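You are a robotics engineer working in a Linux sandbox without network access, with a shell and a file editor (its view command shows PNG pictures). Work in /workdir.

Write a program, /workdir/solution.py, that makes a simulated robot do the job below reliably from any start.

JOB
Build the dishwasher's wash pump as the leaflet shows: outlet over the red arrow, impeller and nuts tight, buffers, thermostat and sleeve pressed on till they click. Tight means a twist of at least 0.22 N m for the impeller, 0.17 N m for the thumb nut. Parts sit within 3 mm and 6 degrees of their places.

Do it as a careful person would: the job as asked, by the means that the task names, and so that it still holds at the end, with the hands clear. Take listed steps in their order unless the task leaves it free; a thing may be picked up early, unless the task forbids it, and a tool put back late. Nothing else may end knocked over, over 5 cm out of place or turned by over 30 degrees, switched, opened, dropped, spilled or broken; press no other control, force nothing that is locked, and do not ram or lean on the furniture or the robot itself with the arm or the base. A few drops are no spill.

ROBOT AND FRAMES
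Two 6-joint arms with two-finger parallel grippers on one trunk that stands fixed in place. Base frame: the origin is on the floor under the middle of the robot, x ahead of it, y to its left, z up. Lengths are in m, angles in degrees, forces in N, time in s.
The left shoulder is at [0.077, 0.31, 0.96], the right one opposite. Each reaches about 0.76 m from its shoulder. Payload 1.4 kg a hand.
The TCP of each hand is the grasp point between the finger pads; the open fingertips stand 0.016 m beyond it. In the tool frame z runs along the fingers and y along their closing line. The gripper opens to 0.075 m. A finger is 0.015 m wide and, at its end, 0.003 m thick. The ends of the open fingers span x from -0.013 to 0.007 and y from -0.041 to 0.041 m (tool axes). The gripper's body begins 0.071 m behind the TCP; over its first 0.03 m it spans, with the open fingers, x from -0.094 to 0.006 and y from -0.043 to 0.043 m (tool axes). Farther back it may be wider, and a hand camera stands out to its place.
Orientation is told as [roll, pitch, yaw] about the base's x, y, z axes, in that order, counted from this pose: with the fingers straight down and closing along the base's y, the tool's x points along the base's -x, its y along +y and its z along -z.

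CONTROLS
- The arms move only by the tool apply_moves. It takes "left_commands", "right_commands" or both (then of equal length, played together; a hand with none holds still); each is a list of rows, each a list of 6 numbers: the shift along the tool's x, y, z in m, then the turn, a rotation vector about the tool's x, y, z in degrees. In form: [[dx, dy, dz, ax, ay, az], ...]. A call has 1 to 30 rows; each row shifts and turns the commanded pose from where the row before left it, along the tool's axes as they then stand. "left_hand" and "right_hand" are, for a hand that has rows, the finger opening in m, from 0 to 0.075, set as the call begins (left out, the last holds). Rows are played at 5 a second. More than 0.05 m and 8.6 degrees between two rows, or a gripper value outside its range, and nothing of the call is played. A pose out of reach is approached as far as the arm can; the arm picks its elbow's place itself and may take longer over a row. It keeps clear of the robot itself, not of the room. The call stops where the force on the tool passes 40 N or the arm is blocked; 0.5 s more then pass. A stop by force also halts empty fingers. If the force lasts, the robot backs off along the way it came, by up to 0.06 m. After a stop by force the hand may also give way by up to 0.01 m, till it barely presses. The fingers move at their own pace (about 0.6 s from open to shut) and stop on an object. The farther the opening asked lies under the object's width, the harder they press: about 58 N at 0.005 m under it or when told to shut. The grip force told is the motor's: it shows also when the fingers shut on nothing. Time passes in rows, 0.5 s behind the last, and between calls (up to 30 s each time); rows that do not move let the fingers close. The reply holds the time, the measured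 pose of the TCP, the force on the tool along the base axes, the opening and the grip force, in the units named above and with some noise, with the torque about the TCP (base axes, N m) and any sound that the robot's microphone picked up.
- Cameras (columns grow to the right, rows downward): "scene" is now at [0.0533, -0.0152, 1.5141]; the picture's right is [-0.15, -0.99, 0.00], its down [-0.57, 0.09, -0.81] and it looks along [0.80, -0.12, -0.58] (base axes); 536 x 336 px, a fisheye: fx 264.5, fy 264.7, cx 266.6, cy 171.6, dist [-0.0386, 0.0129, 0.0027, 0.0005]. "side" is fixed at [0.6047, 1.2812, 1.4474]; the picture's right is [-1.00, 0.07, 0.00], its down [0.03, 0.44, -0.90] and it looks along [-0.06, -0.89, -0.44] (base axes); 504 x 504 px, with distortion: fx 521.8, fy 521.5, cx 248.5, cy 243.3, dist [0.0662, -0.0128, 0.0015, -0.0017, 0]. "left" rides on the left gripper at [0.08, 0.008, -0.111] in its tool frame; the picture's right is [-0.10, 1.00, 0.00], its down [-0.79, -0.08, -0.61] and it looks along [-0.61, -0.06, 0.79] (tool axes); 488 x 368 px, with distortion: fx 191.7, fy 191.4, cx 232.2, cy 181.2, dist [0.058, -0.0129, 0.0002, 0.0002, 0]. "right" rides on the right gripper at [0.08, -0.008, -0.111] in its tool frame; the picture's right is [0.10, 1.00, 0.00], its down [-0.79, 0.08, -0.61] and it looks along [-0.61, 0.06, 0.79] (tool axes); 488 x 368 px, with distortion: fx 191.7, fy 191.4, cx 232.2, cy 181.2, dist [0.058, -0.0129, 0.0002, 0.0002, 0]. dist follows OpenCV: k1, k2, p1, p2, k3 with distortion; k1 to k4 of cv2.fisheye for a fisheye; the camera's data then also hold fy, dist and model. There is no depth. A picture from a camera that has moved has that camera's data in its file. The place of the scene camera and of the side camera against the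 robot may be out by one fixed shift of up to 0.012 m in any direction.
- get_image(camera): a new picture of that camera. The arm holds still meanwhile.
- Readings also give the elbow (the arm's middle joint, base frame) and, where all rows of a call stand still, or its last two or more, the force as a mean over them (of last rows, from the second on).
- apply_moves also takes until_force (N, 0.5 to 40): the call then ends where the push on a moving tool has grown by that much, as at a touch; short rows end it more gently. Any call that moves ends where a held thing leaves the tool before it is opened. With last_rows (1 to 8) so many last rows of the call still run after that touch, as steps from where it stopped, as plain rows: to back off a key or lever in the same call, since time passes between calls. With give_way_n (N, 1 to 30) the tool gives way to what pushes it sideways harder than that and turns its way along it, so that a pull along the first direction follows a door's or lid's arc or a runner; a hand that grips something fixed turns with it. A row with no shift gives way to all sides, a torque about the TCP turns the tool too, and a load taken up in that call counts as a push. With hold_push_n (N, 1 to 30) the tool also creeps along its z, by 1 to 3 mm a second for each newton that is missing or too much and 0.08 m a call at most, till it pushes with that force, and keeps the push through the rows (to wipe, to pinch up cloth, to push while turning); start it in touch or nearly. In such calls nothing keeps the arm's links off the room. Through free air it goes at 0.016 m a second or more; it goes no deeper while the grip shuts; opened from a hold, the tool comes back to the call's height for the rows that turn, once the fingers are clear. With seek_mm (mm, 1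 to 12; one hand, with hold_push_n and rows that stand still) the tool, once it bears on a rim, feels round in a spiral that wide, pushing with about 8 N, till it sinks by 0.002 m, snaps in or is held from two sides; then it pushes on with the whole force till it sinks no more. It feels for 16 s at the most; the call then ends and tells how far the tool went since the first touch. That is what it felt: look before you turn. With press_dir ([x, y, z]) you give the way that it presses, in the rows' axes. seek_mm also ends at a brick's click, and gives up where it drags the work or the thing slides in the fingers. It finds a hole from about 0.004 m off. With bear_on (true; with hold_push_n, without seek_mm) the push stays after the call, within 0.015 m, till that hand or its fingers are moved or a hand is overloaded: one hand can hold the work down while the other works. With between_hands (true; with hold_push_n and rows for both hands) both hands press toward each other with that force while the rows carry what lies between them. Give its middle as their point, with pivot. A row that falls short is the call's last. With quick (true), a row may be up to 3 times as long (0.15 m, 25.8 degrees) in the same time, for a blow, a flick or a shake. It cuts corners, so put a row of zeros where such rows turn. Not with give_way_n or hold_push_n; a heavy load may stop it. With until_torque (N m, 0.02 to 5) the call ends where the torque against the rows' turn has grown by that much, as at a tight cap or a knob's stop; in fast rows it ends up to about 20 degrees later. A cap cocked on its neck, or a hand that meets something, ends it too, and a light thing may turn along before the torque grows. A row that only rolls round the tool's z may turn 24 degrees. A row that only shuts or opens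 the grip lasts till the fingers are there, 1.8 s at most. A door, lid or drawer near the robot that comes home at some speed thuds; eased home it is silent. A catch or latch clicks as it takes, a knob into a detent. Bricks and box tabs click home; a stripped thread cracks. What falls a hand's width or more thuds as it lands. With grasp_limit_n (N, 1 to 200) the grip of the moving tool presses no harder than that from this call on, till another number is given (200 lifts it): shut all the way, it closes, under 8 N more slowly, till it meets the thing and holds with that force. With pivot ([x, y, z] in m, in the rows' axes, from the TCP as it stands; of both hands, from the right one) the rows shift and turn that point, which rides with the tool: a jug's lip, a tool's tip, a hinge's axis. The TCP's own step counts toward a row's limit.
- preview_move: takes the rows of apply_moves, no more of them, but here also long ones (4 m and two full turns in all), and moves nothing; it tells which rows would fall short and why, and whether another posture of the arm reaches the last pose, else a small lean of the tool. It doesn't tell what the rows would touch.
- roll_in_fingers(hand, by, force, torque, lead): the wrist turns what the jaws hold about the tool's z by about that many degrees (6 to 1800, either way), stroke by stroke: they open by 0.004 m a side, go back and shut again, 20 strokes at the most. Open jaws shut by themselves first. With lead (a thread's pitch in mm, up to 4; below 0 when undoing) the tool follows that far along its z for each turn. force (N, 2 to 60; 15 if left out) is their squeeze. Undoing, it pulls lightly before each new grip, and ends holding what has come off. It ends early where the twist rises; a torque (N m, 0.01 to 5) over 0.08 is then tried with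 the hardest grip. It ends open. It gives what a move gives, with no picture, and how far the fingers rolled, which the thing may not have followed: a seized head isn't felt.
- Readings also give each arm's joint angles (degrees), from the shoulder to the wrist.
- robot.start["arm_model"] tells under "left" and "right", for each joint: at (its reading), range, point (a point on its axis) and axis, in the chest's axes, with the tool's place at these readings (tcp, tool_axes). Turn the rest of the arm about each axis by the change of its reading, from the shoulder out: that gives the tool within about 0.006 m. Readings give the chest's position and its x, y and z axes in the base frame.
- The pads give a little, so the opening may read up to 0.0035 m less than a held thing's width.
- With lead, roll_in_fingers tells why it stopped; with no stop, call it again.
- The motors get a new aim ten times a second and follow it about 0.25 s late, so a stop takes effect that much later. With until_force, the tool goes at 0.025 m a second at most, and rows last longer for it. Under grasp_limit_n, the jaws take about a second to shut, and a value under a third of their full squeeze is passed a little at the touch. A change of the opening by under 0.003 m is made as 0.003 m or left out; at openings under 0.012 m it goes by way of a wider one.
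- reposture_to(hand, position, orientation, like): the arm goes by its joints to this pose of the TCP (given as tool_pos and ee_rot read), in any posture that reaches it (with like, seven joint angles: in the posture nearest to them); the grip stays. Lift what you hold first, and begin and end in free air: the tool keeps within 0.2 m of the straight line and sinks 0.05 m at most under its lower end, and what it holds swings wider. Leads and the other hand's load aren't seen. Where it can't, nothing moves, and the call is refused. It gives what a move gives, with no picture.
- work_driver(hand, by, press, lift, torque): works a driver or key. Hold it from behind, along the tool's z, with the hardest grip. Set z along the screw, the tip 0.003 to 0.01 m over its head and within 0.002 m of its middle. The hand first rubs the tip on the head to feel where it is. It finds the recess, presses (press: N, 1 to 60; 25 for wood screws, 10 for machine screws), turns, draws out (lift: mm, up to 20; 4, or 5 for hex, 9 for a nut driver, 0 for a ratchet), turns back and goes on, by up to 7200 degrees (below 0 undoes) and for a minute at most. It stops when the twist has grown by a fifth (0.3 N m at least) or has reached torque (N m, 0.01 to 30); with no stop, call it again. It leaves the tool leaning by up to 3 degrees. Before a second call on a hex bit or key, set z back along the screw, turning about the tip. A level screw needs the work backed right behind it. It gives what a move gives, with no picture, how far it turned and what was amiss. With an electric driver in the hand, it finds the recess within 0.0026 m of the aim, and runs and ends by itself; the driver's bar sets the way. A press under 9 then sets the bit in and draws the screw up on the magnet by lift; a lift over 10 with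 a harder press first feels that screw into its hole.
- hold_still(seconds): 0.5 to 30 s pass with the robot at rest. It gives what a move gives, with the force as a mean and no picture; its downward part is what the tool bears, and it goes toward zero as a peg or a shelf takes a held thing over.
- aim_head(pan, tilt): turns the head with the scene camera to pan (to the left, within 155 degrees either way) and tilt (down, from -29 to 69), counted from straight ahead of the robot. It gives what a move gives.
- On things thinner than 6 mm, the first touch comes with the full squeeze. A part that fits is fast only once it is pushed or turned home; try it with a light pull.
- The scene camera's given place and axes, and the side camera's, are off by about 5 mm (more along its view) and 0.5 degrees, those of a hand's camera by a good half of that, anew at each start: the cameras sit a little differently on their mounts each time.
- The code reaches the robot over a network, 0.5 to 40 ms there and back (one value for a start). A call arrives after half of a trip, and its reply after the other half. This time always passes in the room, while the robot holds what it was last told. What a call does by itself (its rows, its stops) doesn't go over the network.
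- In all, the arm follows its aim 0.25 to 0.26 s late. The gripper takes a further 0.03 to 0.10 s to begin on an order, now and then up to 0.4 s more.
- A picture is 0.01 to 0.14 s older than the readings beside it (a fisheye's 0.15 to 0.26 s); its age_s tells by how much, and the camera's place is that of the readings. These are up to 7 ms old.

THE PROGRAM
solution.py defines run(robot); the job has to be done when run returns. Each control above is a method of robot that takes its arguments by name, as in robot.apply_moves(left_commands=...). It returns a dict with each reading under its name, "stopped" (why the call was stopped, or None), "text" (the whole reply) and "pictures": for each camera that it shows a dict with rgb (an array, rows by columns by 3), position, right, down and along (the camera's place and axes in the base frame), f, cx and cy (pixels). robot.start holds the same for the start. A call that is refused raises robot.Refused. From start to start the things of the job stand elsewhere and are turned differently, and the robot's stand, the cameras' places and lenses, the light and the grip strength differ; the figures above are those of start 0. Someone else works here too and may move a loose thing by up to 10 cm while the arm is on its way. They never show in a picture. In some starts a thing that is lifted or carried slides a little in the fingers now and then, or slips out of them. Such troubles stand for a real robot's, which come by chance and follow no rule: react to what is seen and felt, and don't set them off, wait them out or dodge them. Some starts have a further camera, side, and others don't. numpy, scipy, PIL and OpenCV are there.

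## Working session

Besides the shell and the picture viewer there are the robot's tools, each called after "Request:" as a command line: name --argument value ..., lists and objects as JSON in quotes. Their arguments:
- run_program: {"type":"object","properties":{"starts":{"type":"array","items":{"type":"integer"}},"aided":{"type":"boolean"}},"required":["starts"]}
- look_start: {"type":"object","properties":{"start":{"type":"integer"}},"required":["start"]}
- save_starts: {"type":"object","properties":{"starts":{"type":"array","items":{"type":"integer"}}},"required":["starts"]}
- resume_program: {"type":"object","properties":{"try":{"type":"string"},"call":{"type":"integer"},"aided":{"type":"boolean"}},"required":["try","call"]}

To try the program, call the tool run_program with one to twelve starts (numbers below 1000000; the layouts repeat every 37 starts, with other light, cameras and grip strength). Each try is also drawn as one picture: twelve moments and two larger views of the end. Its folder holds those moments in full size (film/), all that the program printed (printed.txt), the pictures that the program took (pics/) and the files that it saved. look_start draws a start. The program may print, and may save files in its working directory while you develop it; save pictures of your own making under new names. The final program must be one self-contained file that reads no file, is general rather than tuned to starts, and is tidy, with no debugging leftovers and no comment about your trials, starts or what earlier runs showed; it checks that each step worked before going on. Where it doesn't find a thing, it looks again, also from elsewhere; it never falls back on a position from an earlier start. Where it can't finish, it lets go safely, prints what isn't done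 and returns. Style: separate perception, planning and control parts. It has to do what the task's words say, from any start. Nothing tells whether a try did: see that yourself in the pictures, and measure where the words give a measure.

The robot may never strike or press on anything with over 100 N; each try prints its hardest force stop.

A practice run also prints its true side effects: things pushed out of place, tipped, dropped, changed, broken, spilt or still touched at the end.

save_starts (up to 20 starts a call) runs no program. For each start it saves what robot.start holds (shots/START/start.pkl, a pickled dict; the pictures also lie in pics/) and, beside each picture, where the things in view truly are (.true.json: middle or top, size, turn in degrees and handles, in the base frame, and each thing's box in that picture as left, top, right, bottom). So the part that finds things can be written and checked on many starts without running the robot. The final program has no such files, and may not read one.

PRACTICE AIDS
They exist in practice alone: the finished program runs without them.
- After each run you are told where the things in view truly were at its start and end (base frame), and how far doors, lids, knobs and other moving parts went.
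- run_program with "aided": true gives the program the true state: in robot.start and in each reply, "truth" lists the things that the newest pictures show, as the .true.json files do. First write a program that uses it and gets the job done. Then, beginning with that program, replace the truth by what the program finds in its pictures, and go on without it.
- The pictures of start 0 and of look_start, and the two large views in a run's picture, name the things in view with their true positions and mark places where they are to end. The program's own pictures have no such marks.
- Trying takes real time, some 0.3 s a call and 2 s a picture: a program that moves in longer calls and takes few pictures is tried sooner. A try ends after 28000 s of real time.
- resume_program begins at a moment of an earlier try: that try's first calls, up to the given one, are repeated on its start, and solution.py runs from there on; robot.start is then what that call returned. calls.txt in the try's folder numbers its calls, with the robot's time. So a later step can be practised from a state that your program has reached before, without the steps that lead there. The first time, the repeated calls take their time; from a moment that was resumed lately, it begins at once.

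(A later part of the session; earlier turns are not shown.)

```bash
cd /workdir && export OMP_NUM_THREADS=1 OPENBLAS_NUM_THREADS=1; for s in 3 4 29 11 9 7 0; do echo "== $s"; grep -E "rests|examined|search" runs/016_start$s/notes.txt | cut -c1-150; done; grep -E "survey|motor" runs/016_start20/notes.txt; grep -B12 FAILED runs/016_start9/notes.txt | tail -12 | cut -c1-190
```

```text
== 3
  48   73.2 search spring seal [[  0.    -0.    -1.  ]
  50   77.0 rests spring seal [(np.float64(0.63), 179, 139), (np.float64(0.31), 90, -23), (np.float64(0.31), 90, 157), (np.float64(0.23), 0, -131)]
  52   81.4 rests spring seal [(np.float64(1.22), 179, 144), (np.float64(0.6), 90, -19), (np.float64(0.5), 90, 157), (np.float64(0.45), 1, -92)]
  52   81.4 examined spring seal [[ -0.01   0.01  -1.  ]
  76  112.8 rests spring seal [(np.float64(0.33), 90, 89), (np.float64(0.31), 180, -2), (np.float64(0.27), 0, -92), (np.float64(0.21), 90, -85)]
  78  117.2 rests spring seal [(np.float64(0.62), 180, -64), (np.float64(0.61), 90, 89), (np.float64(0.47), 1, -106), (np.float64(0.46), 90, -90)]
  80  120.0 rests spring seal [(np.float64(0.96), 90, 87), (np.float64(0.86), 180, -64), (np.float64(0.74), 90, -89), (np.float64(0.69), 1, -117)]
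  83  128.0 rests spring seal [(np.float64(1.36), 90, 78), (np.float64(1.2), 180, 53), (np.float64(1.01), 90, -89), (np.float64(0.94), 1, -116)]
  83  128.0 examined spring seal None 
 110  166.0 search nut [[  -0.      0.      1.  ]
 112  171.6 rests nut [(np.float64(0.53), 1, 27), (np.float64(0.2), 180, 0), (np.float64(0.12), 90, 100), (np.float64(0.11), 90, -80)]
 114  177.3 rests nut [(np.float64(0.96), 1, 53), (np.float64(0.52), 180, 153), (np.float64(0.33), 90, -85), (np.float64(0.2), 90, 100)]
 114  177.3 examined nut [[   0.01    0.03    1.  ]
== 4
  70  102.3 search sleeve [[  -0.      0.     -1.  ]
  72  106.8 rests sleeve [(np.float64(0.66), 180, -106), (np.float64(0.33), 96, 75), (np.float64(0.19), 0, 0), (np.float64(0.12), 96, -105)]
  74  111.4 rests sleeve [(np.float64(1.41), 180, -120), (np.float64(0.51), 96, 75), (np.float64(0.33), 0, 0), (np.float64(0.3), 96, -105)]
  74  111.4 examined sleeve [[  -0.     -0.     -1.  ]
  98  147.1 rests sleeve [(np.float64(0.69), 97, -61), (np.float64(0.29), 97, 119), (np.float64(0.19), 0, 0), (np.float64(0.18), 180, 0)]
 100  151.8 rests sleeve [(np.float64(1.3), 97, -62), (np.float64(0.45), 97, 119), (np.float64(0.34), 180, 0), (np.float64(0.33), 0, 0)]
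 100  151.8 examined sleeve [[   0.47   -0.87   -0.12]
 133  194.4 rests sleeve [(np.float64(0.61), 0, 124), (np.float64(0.34), 180, -72), (np.float64(0.28), 96, -31), (np.float64(0.22), 96, 140)]
 135  198.9 rests sleeve [(np.float64(1.17), 0, 71), (np.float64(0.57), 180, -72), (np.float64(0.38), 96, 140), (np.float64(0.37), 96, -31)]
 135  198.9 examined sleeve [[   0.      0.01    1.  ]
 156  229.1 search spring seal None 
 158  233.9 search spring seal [[ -0.89   0.45   0.  ]
 162  241.2 rests spring seal [(np.float64(0.16), 90, -160), (np.float64(0.13), 180, 0), (np.float64(0.12), 0, 0), (np.float64(0.1), 90, 20)]
 164  246.8 rests spring seal [(np.float64(0.25), 180, 0), (np.float64(0.24), 90, -160), (np.float64(0.21), 0, 0), (np.float64(0.19), 90, 20)]
 166  250.0 rests spring seal [(np.float64(0.38), 180, 0), (np.float64(0.36), 90, -160), (np.float64(0.32), 0, 0), (np.float64(0.28), 90, 20)]
 169  259.8 rests spring seal [(np.float64(0.38), 180, 0), (np.float64(0.36), 90, -160), (np.float64(0.32), 0, 0), (np.float64(0.28), 90, 20)]
 169  259.8 examined spring seal None 
== 29
  46   68.0 search spring seal None 
  48   72.7 search spring seal None 
  51   84.4 search spring seal None 
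  56   96.2 rests spring seal [(np.float64(0.32), 0, 84), (np.float64(0.32), 180, -84), (np.float64(0.32), 90, -75), (np.float64(0.29), 90, 107)]
  58  101.8 rests spring seal [(np.float64(0.66), 0, -105), (np.float64(0.47), 90, -75), (np.float64(0.45), 90, 107), (np.float64(0.41), 180, -84)]
  58  101.8 examined spring seal None 
  84  137.9 search buffer [[   0.26    0.96   -0.  ]
  86  141.9 rests buffer [(np.float64(0.46), 88, -106), (np.float64(0.41), 1, 84), (np.float64(0.4), 90, 73), (np.float64(0.34), 179, -85)]
  88  146.3 rests buffer [(np.float64(0.94), 88, -108), (np.float64(0.78), 89, 76), (np.float64(0.68), 0, 71), (np.float64(0.64), 179, -100)]
  88  146.3 examined buffer [[  -0.31   -0.95    0.05]
 108  176.4 rests buffer [(np.float64(0.5), 1, 126), (np.float64(0.42), 179, 11), (np.float64(0.35), 90, -54), (np.float64(0.33), 90, 124)]
 110  180.9 rests buffer [(np.float64(0.91), 1, 159), (np.float64(0.87), 179, 58), (np.float64(0.64), 90, -54), (np.float64(0.51), 90, 124)]
 112  183.7 rests buffer [(np.float64(1.4), 1, 163), (np.float64(1.35), 180, 44), (np.float64(0.85), 90, -54), (np.float64(0.74), 90, 124)]
 116  195.0 rests buffer [(np.float64(1.82), 1, 148), (np.float64(1.62), 179, 72), (np.float64(1.05), 90, -53), (np.float64(1.0), 90, 120)]
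 116  195.0 examined buffer [[  -0.01    0.01    1.  ]
== 11
  73  112.9 search nut [[  -0.      0.      1.  ]
  75  117.9 rests nut [(np.float64(0.46), 0, -128), (np.float64(0.27), 180, 171), (np.float64(0.16), 90, -80), (np.float64(0.14), 90, 100)]
  77  122.3 rests nut [(np.float64(0.94), 1, -135), (np.float64(0.74), 180, -129), (np.float64(0.35), 90, 100), (np.float64(0.29), 90, -80)]
  77  122.3 examined nut [[  -0.03   -0.02    1.  ]
== 9
  68   98.8 search capacitor None 
  70  103.9 search capacitor None 
  73  115.7 search capacitor [[ -0.68   0.73  -0.  ]
  76  127.7 rests capacitor [(np.float64(0.53), 87, 134), (np.float64(0.22), 88, -48), (np.float64(0.13), 0, 0)]
  78  132.4 rests capacitor [(np.float64(0.96), 86, 136), (np.float64(0.43), 89, -47), (np.float64(0.24), 0, 0)]
  78  132.4 examined capacitor [[ -0.72   0.68   0.09]
== 7
  56   81.0 search impeller [[ -0.    -0.    -1.  ]
  58   85.4 rests impeller [(np.float64(0.61), 180, 109), (np.float64(0.48), 0, 124), (np.float64(0.13), 90, -100), (np.float64(0.12), 90, 80)]
  60   90.0 rests impeller [(np.float64(1.07), 180, -120), (np.float64(0.86), 0, 149), (np.float64(0.19), 90, -100), (np.float64(0.18), 90, 80)]
  60   90.0 examined impeller [[ -0.01  -0.01  -1.  ]
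  84  121.5 rests impeller [(np.float64(0.68), 90, 75), (np.float64(0.55), 90, -106), (np.float64(0.11), 0, 0), (np.float64(0.08), 180, 0)]
  86  126.0 rests impeller [(np.float64(1.44), 90, 75), (np.float64(1.07), 89, -105), (np.float64(0.2), 0, 0), (np.float64(0.17), 180, 0)]
  86  126.0 examined impeller [[  0.25   0.97  -0.  ]
 107  152.6 rests impeller [(np.float64(0.67), 0, -134), (np.float64(0.6), 180, -42), (np.float64(0.15), 90, -100), (np.float64(0.15), 90, 80)]
 109  157.2 rests impeller [(np.float64(1.16), 0, 58), (np.float64(1.05), 180, -92), (np.float64(0.23), 90, -100), (np.float64(0.22), 90, 80)]
 111  160.1 rests impeller [(np.float64(1.86), 0, 41), (np.float64(1.7), 180, -92), (np.float64(0.36), 90, -100), (np.float64(0.33), 90, 80)]
 111  160.1 examined impeller [[  0.01   0.     1.  ]
 133  192.5 search buffer None 
 135  197.5 search buffer None 
 138  208.7 search buffer [[   0.05   -0.37   -0.93]
 140  214.2 rests buffer [(np.float64(0.45), 158, -83), (np.float64(0.4), 179, -48), (np.float64(0.34), 1, 112), (np.float64(0.32), 89, -177), (np.flo
 142  218.6 rests buffer [(np.float64(0.89), 158, -80), (np.float64(0.69), 179, -51), (np.float64(0.57), 0, 61), (np.float64(0.52), 89, -177), (np.flo
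 142  218.6 examined buffer [[   0.06   -0.37   -0.93]
 167  255.8 rests buffer [(np.float64(0.45), 88, 100), (np.float64(0.36), 89, -86), (np.float64(0.28), 180, -98), (np.float64(0.28), 0, 69)]
 169  260.2 rests buffer [(np.float64(0.76), 88, 95), (np.float64(0.67), 89, -81), (np.float64(0.43), 180, -98), (np.float64(0.41), 0, 69)]
 171  262.9 rests buffer [(np.float64(1.08), 88, 97), (np.float64(0.89), 89, -81), (np.float64(0.58), 0, 69), (np.float64(0.58), 180, -98)]
 171  262.9 examined buffer [[  -0.12    0.99    0.03]
== 0
  84  128.8 search seal seat [[  0.     0.     1.  ]
  86  133.8 rests seal seat [(np.float64(0.49), 0, 20), (np.float64(0.24), 89, 104), (np.float64(0.23), 179, 121), (np.float64(0.18), 90, -74)]
  88  139.5 rests seal seat [(np.float64(1.04), 1, 37), (np.float64(0.47), 179, 166), (np.float64(0.43), 89, 99), (np.float64(0.35), 90, -78)]
  88  139.5 examined seal seat [[  0.01   0.01   1.  ]
   6    6.1 motor 0.65
   9   11.6 survey missing ['buffer', 'capacitor', 'clamp ring', 'buffer', 'nut']
  12   21.2 survey missing ['buffer', 'buffer', 'nut']
  15   25.0 survey missing ['buffer', 'buffer', 'nut']
  18   28.1 survey missing ['buffer', 'buffer']
  21   31.5 survey missing ['buffer', 'buffer']
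  23   35.5 survey missing ['buffer', 'buffer']
  26   43.4 survey missing ['buffer', 'buffer']
  29   47.3 survey missing ['buffer', 'buffer']
  31   50.4 survey missing ['buffer', 'buffer']
  33   53.1 survey missing ['buffer', 'buffer']
  81  142.6 refit capacitor 0.21 0.43 [-2.94  2.87 -0.12 -0.91 -0.65 -3.74]
  81  142.6 look left {capacitor:0.43}
  83  143.8 look left {capacitor:0.34}
  84  144.9 creep [ 1.97 -1.99 -1.52] dq [ 0.    0.51  0.   -1.1   0.    0.  ] miss [ 0.18  0.12  0.15 -0.11 -0.39 -0.12] [-0.46  0.96 -1.43]
  85  145.6 creep [ 0.45 -1.    1.44] dq [ 0.    0.    0.   -0.28  0.    0.47] miss [-0.06  0.1   0.08  0.02  0.08 -0.14] [-0.66  0.59 -2.05]
  86  146.3 creep [ 0.62 -0.61  2.05] dq [ 0.   -0.27  0.    0.    0.    0.  ] miss [ 0.    0.18  0.26 -0.74 -0.08  0.17] [ 0.07 -0.62 -1.11]
  88  148.2 creep [ 0.75 -1.05  3.52] dq [ 0.   -0.51  0.08  0.    0.    0.2 ] miss [-0.15  0.51  0.22 -0.5   0.11  0.12] [-1.7   0.41 -3.93]
  89  148.9 creep [ 0.09 -3.37  6.61] dq [ 0.   -0.92  0.    0.22 -0.83 -0.53] miss [0.18 0.54 0.08 0.27 0.01 0.03] [-1.53  3.64 -5.18]
  90  149.6 creep [ 5.25 -0.6   7.54] dq [ 0.   -0.95  0.   -0.15  1.31  1.  ] miss [-0.05  0.22  0.28 -1.08 -0.2   0.12] [ 0.16 -1.81 -0.66]
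  91  150.3 creep [-1.85  2.8  -1.98] dq [ 0.   -0.07  0.49  0.    0.24  0.14] miss [ 0.01  0.1   0.51 -0.28 -0.26 -0.05] [-2.62  1.62 -2.73]
  91  150.3 at grip capacitor [ 2.59 -2.75  0.66] [ 1.18  0.13 -1.39]
  91  150.3 FAILED capacitor the fingers do not get to the capacitor
```

```bash
cd /workdir; ls; wc -l src/*.py; ls runs | tail -30; cat todo.json | head -c 1500
```

```text
__pycache__
an1.py
an2.py
ba0.py
cal1.py
col1.py
dbg1.py
det1.py
det2.py
df2.py
df3.py
dimfit.py
dims.py
dk.py
dr.py
e1.py
e2.py
ed.py
fake.py
fing.py
fit0.pkl
g.sh
g1.py
g2.py
geo.py
hous.pkl
hous2.pkl
lib.py
m1.py
m2.py
mk.sh
o0.txt
o1.txt
pics
pl1.py
q1.py
runs
shots
solution.py
src
src_old1
src_old2
src_old3
start0
t1.py
t2.py
t3.py
t4.py
tab.py
tmp
todo.json
v
v1.py
x2.py
x3.py
x4.py
x5.py
x6.py
x7.py
x8.py
xc.py
   227 src/a_geometry.py
   297 src/b_models.py
   236 src/c_world.py
   258 src/d_vision.py
    49 src/dev.py
   314 src/e_find.py
   518 src/f_plan.py
   164 src/g_control.py
   201 src/h_moves.py
   411 src/i_skills.py
   292 src/j_job.py
    61 src/xlib.py
  3028 total
011_start7
012_start15
012_start2
012_start3
012_start7
013_start15
013_start4
013_start9
014_start15
014_start2
014_start3
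014_start7
014_start9
015_start15
015_start2
015_start22
015_start7
015_start9
016_start0
016_start11
016_start12
016_start15
016_start2
016_start20
016_start29
016_start3
016_start35
016_start4
016_start7
016_start9
{"15": [["nut", [[90, 0], [180, 0]]], ["slinger", [[180, 0]]]], "9": [["seal seat", [[90, 0], [180, 0]]], ["capacitor", [[90, 70]]]], "3": [["spring seal", [[90, 0], [180, 0]]], ["nut", [[90, 70]]]], "0": [["buffer", [[90, 0], [180, 0]]], ["seal seat", [[90, 70]]]], "4": [["sleeve", [[96, 0], [180, 0]]], ["spring seal", [[90, 70]]]], "7": [["impeller", [[90, 0], [180, 0]]], ["buffer", [[90, 70]]]], "11": [["nut", [[90, 0], [180, 0]]], ["sleeve", [[96, 70]]]], "2": [["seal seat", [[90, 0], [180, 0]]], ["slinger", [[180, 0]]]], "35": [["spring seal", [[90, 0], [180, 0]]], ["capacitor", [[90, 0]]]], "20": [["buffer", [[90, 0], [180, 0]]], ["nut", [[90, 0]]]], "12": [["sleeve", [[96, 0], [180, 0]]], ["seal seat", [[90, 0]]]], "29": [["slinger", [[180, 0]]], ["spring seal", [[90, 0]]], ["buffer", [[90, 0]]]]}
```

```bash
cd /workdir; cat lib.py; cat mk.sh; cat g.sh; cat src/dev.py; cat x7.py
```

```text
import glob,pickle,json,sys,time
for _f in sorted(glob.glob('/workdir/src/[a-y]_*.py'))+['/workdir/src/dev.py']: exec(compile(open(_f).read(),_f,'exec'))
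np.set_printoptions(precision=2,suppress=True,linewidth=200)
from geo import start,truth,save,tile,loadpic
def overlay(world,view,things,box=None,f=3,gamma=.7,flip=True,dots=True):
    im=(255*(view.rgb/255)**gamma).astype(np.uint8);W,H=view.size
    F=Fitter(world,view);S=F.sample(things);px=np.concatenate([l[0] for l in F.linearise(S,world.state)]) if S else np.zeros((0,2))
    if flip: im=im[::-1,::-1];px=np.array([W-1,H-1])-px
    if box is None: box=(0,0,W,H)
    x0,y0,x1,y1=box;im=cv2.resize(np.ascontiguousarray(im[y0:y1,x0:x1]),None,fx=f,fy=f,interpolation=cv2.INTER_CUBIC)
    if dots:
        for u in (px-[x0,y0]+.5)*f-.5: cv2.circle(im,(int(u[0]*16),int(u[1]*16)),int(5*f+2),(255,0,255),-1,cv2.LINE_AA,4)
    return im
def readlog(d):
    f=open(f'/workdir/runs/{d}/log.pkl','rb');L=[]
    while True:
        try: L.append(pickle.load(f))
        except EOFError: return L
def plot(series,name='v/a.png',n=3,size=(520,360)):
    ims=[];C=[(200,0,0),(0,140,0),(0,0,220),(200,120,0),(160,0,160),(0,150,150),(90,90,90)]*3
    for title,sets in series:
        im=np.full((size[1],size[0],3),255,np.uint8);A=np.concatenate([np.c_[x,y] for x,y in sets]);lo,hi=A.min(0),A.max(0)+1e-9
        f=lambda p:((p-lo)/(hi-lo)*(size[0]-40,-(size[1]-50))+(20,size[1]-20)).astype(int)
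        z=f(np.zeros(2));cv2.line(im,(0,int(z[1])),(size[0],int(z[1])),(200,200,200));cv2.line(im,(int(z[0]),0),(int(z[0]),size[1]),(200,200,200))
        for (x,y),c in zip(sets,C):
            for p in f(np.c_[x,y]): cv2.circle(im,tuple(map(int,p)),2,c,-1)
        cv2.putText(im,f'{title} x[{lo[0]:.2f},{hi[0]:.2f}] y[{lo[1]:.2f},{hi[1]:.2f}]',(4,16),0,.5,(0,0,0));ims.append(im)
    save(name,tile(ims,n))
NAMES={'wash motor':'motor','slinger ring':'slinger','housing gasket':'gasket','pump housing':'housing','motor capacitor':'capacitor','thumb nut':'nut','inlet sleeve':'sleeve','rubber buffer':'buffer'}
def truth_poses(s):
    out=[]
    for t in truth(s%37):
        n=NAMES.get(t['name'],t['name']);c=np.array(t['centre'])*1000;R=rotation(Z*(t['yaw']+90)*DEG)
        if n=='seal plate': c-=R@[10,0,0]
        if n=='housing': c-=R@[10,-7.5,0]
        out.append((n,c,t))
    return out
class Replay:
    def __init__(s,L): s.L=L;s.start=L[0][2]
def replay(d):
    L=readlog(d);w=World(L[0][2]);rig=Rig(Replay(L),w)
    def pics():
        for name,kw,r in L[1:]:
            if name!='get_image': rig.take(r);continue
            rig.robot.get_image=lambda camera:r
            yield kw['camera'],rig.picture(kw['camera'])
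    return w,rig,pics()
def crop(w,v,th,size=200,dots=True,things=None,margin=1.5,gamma=.7):
    c=transform(w.relative(th,v.camera),th.shape.middle);u=v.project(c)
    r=int(np.clip(np.hypot(th.shape.radius,th.shape.height/2)*margin*v.focal[0]/max(c[2],30),12,170));W,H=v.size
    x,y=int(W-1-u[0]),int(H-1-u[1]);x=int(np.clip(x,r,W-r));y=int(np.clip(y,r,H-r));f=size/(2*r)
    im=(255*(v.rgb/255)**gamma).astype(np.uint8)[::-1,::-1];im=cv2.resize(np.ascontiguousarray(im[y-r:y+r,x-r:x+r]),(size,size),interpolation=cv2.INTER_CUBIC)
    F=Fitter(w,v);S=F.sample(things or [th])
    if dots and S:
        for k,l in enumerate(F.linearise(S,w.state)):
            for p in (np.array([W-1,H-1])-l[0]-[x-r,y-r]+.5)*f-.5: cv2.circle(im,(int(p[0]*16),int(p[1]*16)),14,(255,0,255) if S[k].thing is th else (0,255,255),-1,cv2.LINE_AA,4)
    return im
def lags(d):
    L=readlog(d);cmd={h:reported_tool(L[0][2],h) for h in SIGN}
    for n,(name,kw,r) in enumerate(L[1:],1):
        if name=='reposture_to': cmd[kw['hand']]=pose(np.array(kw['position'])*1000,Rotation.from_euler('xyz',kw['orientation'],degrees=True).as_matrix()@FINGERS_DOWN)
        if name!='apply_moves': continue
        for h in SIGN:
            if h+'_commands' in kw:
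                for row in kw[h+'_commands']: cmd[h]=cmd[h]@pose(np.array(row[:3])*1000,rotation(np.array(row[3:])*DEG))
                yield n,h,cmd[h],r
def looks(d):
    L=readlog(d);f=open(f'/workdir/runs/{d}/looks.pkl','rb');w=World(start(int(d.split('start')[1])%37) if 'pictures' not in L[0][2] or len(L[0][2]['pictures'])<3 else L[0][2])
    while True:
        try: n,cam,wanted,a,b=pickle.load(f)
        except EOFError: return
        b['cov']=a['cov'];yield n,w,(lambda:View(L[n][2]['pictures'][cam],w.cameras[cam])),[w.things[k] for k in wanted],a,b
def show(items,size=260,n=6,name='v/a.png',raw=False,margin=1.5):
    ims=[]
    for d,ns in items:
        for k,w,v,wanted,a,b in looks(d):
            if k in ns and wanted:
                load_world(w,b);v=v();th=wanted[0]
                if th.parent is None: load_world(w,a)
                if raw: ims.append(crop(w,v,th,size,False,margin=margin))
                ims.append(crop(w,v,th,size,things=w.found(),margin=margin));cv2.putText(ims[-1],f'{d[9:]}:{k}{v.camera.name[0]}',(3,14),0,.5,(255,255,0))
    save(name,tile(ims,n))
def upright(w,v,th,size=300,margin=1.35,dots=True,gamma=.6,things=None):
    # virtual pinhole looking at the part, its axis up
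    C=w.relative(th,v.camera);m=transform(C,th.shape.middle);z=m/norm(m);up=C[:3,2]-z*(C[:3,2]@z);up/=norm(up);x=np.cross(z,up);R=np.c_[x,-up,z]
    half=np.hypot(th.shape.radius,th.shape.height/2)*margin/norm(m);g=(np.arange(size)+.5)/size*2-1
    rays=np.stack(np.meshgrid(g*half,g*half,1.),-1)[:,:,0]@R.T*100
    im=(255*(np.clip(v.read(v.rgb,v.project(rays),cv2.INTER_CUBIC),0,255)/255)**gamma).astype(np.uint8)
    if dots:
        for S in Fitter(w,v).sample(things or [th]):
            p=transform(w.relative(S.thing,v.camera),S.points)@R
            for u in (p[:,:2]/p[:,2:]/half+1)/2*size-.5: cv2.circle(im,(int(u[0]*16),int(u[1]*16)),14,(255,0,255) if S.thing is th else (0,255,255),-1,cv2.LINE_AA,4)
    cv2.putText(im,f'{size/2/half/norm(m):.1f}px/mm',(3,size-5),0,.4,(255,255,0))
    return im
def ups(items,size=300,n=4,name='v/a.png',raw=True,dots=True,margin=1.3,gamma=.6):
    ims=[]
    for d,ns in items:
        for k,w,v,wanted,a,b in looks(d):
            if k in ns and wanted:
                load_world(w,b);v=v();th=wanted[0]
                if th.parent is None: load_world(w,a)
                for o in [False]*raw+[True]*dots: ims.append(upright(w,v,th,size,margin,o,gamma,w.found()))
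                cv2.putText(ims[-1],f'{d[9:]}:{k}{v.camera.name[0]}',(3,14),0,.5,(255,255,0))
    save(name,tile(ims,n))
def spot(w,v,base,p,half=14,size=240,dots=False,gamma=.6):
    th=Node.__new__(Node);th.name='x';th.parent=base;th.local=pose(np.subtract(p,(0,0,half/2)));th.slots=w.floor.slots;th.shape=Shape([Tube(0,half*.86,0,half)])
    return upright(w,v,th,size,1,dots,gamma,w.found())
def spots(items,p,half=14,size=240,n=6,dots=False,name='v/a.png'):
    ims=[]
    for d,ns in items:
        for k,w,v,wanted,a,b in looks(d):
            if k in ns:
                load_world(w,b);v=v()
                for o in {False,dots}: ims.append(spot(w,v,w.motor,p,half,size,o))
                cv2.putText(ims[-1],f'{d[9:]}:{k}{v.camera.name[0]}',(3,14),0,.5,(255,255,0))
    if name: save(name,tile(ims,n))
    return ims
def fulls(items,f=1.05,n=3,name='v/a.png',dots=True):
    ims=[]
    for d,ns in items:
        for k,w,v,wanted,a,b in looks(d):
            if k in ns:
                load_world(w,b);v=v();ims.append(overlay(w,v,w.found(),None,f,dots=dots));cv2.putText(ims[-1],f'{d[9:]}:{k}{v.camera.name[0]}',(3,14),0,.5,(255,255,0))
            if k>=max(ns): break
    save(name,tile(ims,n))
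#!/bin/bash
# usage: mk.sh script.py
cd /workdir; cat src/[a-y]_*.py src/dev.py "$@" > solution.py; python -m py_compile solution.py
#!/bin/bash
# g.sh run [extra pattern]
grep -E "STEP|TROUBLE|FAILED|RESULT|Error|File|END|poke|SOUND|cut|lost${2:+|$2}" /workdir/runs/$1/notes.txt | cut -c1-${W:-140}
import pickle,time,os,traceback
np.set_printoptions(precision=2,suppress=True,linewidth=220)
DEV={'robot':None,'notes':None}
class Rec:
    def __init__(s,robot):
        s.robot=robot;s.start=robot.start;s.Refused=robot.Refused;s.f=open('log.pkl','wb');s.n=0;s.t=time.time();s.clock=robot.start.get('clock',0)
        pickle.dump(('start',{},robot.start),s.f);DEV.update(robot=s,notes=open('notes.txt','w'),looks=open('looks.pkl','wb'))
    def __getattr__(s,name):
        def call(**kw):
            r=getattr(s.robot,name)(**kw);s.n+=1;pickle.dump((name,kw,r),s.f);s.f.flush();s.clock=r.get('clock',s.clock)
            if s.clock>2700: raise RuntimeError('time is up')
            T={}
            for t in r.get('truth') or []: T.setdefault(TRUE_NAMES.get(t['name'],t['name']),[]).append(t)
            if T: DEV['truth']={**({'motor':DEV['truth']['motor']} if 'motor' in DEV.get('truth',{}) else {}),**T}
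            for k,v in r.items():
                if 'sound' in k or 'heard' in k or 'micro' in k or 'leaves' in k or 'slip' in k: note('SOUND',k,v)
            return r
        return call
def fmt(x):
    if isinstance(x,(float,np.floating)): return f'{x:.2f}'
    if isinstance(x,dict): return '{'+' '.join(f'{getattr(k,"name",k)}:{fmt(v)}' for k,v in x.items())+'}'
    return str(x)
def note(*a):
    if DEV['notes']: DEV['notes'].write(f"{DEV['robot'].n:4d} {DEV['robot'].clock:6.1f} "+' '.join(map(fmt,a))+'\n');DEV['notes'].flush()
def all_nodes(w): return [w.bench,*w.hands.values(),*w.cameras.values(),*w.things,w.floor]
def dump_world(w,kind=np.float64):
    N=all_nodes(w);ix=lambda n:None if n is None else N.index(n)
    return dict(state=w.state.copy(),cov=w.covariance.astype(kind),nodes=[(ix(n.parent),n.local,n.misses) if isinstance(n,Node) else (n.q,n.sense,n.opening) for n in N[:-1]])
def load_world(w,d):
    N=all_nodes(w);w.state=d['state'].copy();w.covariance=d['cov'].astype(float);w.known={}
    for n,x in zip(N,d['nodes']):
        if isinstance(n,Node): n.parent,n.local,n.misses=None if x[0] is None else N[x[0]],x[1],x[2]
        else: n.q,n.sense,n.opening=x
_update=Finder.update
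def _logged(self,wanted=()):
    if not DEV['notes']: return _update(self,wanted)
    w=self.world;a=dump_world(w,np.float32);m=_update(self,wanted);b=dump_world(w);b['cov']=None
    pickle.dump((DEV['robot'].n,self.view.camera.name,[w.things.index(t) for t in wanted],a,b),DEV['looks']);DEV['looks'].flush()
    note('look',self.view.camera.name,{t:m.get(t,-1.) for t in wanted});return m
Finder.update=_logged
TRUE_NAMES={'wash motor':'motor','slinger ring':'slinger','housing gasket':'gasket','pump housing':'housing','motor capacitor':'capacitor','thumb nut':'nut','inlet sleeve':'sleeve','rubber buffer':'buffer'}
def true_of(thing):
    T=DEV.get('truth') or {};m=T.get('motor')
    if not m: return ''
    R=rotation(Z*(m[0]['yaw']+90)*DEG);o=np.array(m[0]['centre'])*1000;o[2]=740
    L=[((np.array(t['centre'])*1000-o)@R,t) for t in T.get(thing.name,[])]
    if not L: return 'TRUE none'
    w=DEV['world'];c,t=min(L,key=lambda l:norm(l[0]-w.relative(thing,w.motor)[:3,3]))
    return f"TRUE {c[:2].round(1)} z {t['foot_top_z'][0]*1000-740:.0f}..{t['foot_top_z'][1]*1000-740:.0f} yaw {t['yaw']-m[0]['yaw']:.1f} tilt {t['tilt']} myaw {m[0]['yaw']}"
import json
def nip_test(job,name,widths):
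    w=job.world
    job.survey(lambda: job.loose(name))
    thing,plan=job.choose(name,job.seat_for(STEPS[3]));side=plan.side
    look=job.planner.lookout
    job.approach(side,thing,plan.grip,opening_for(name),.5)
    for width,limit in widths:
        job.rig.grip(side,width,limit);job.rig.take(job.rig.robot.hold_still(seconds=1));note('NIP',name,width,limit,w.hands[side].opening,job.rig.reply[side+'_finger_force'])
        keep=w.snapshot();Finder(w,job.rig.picture(side)).fit([]);v=job.rig.picture(side)
        start=job.tool(side);job.lift(side,12);note('lifted',w.hands[side].opening,job.rig.reply[side+'_finger_force']);job.rig.picture(side);job.slide(side,start,.5)
        job.rig.grip(side,opening_for(name),200);w.loosen(thing,spread(2,.1,.1,0));job.look(side,thing)
        job.creep(side,transform(job.tool(side),PINCH),difference(w.pose(thing)@plan.grip@pose(PINCH),job.tool(side)@pose(PINCH))*(1,1,1,0,0,0))
    job.lift(side,60)
def run(robot):
    robot=Rec(robot);job=Job(robot);w=DEV['world']=job.world;s=int(os.getcwd().split('start')[-1])
    todo=json.load(open('/workdir/todo.json')).get(str(s),list(range(18)));step=STEPS[0]
    try:
        job.set_up();note('motor now',w.place(w.motor))
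        for k in todo:
            if k==100: nip_test(job,'slinger',[(16,200),(15.2,200),(14.6,200),(14,200),(0,1),(0,2)]);continue
            if k==101: nip_test(job,'sleeve',[(38,200),(37,200),(36,200),(34.5,200),(0,1),(0,2)]);continue
            step=STEPS[k];note('STEP',k,step.part,time.time()-robot.t,time.process_time())
            try: job.carry_out(step)
            except Trouble as e:
                note('FAILED',k,e);job.withdraw(job.seat_for(step))
                if step.part in ('seal plate','housing','heater tube','sleeve'): break
        job.go_both({side:job.parking(side) for side in SIGN})
    except Exception: note(traceback.format_exc())
    note('END',time.time()-robot.t,time.process_time())
```

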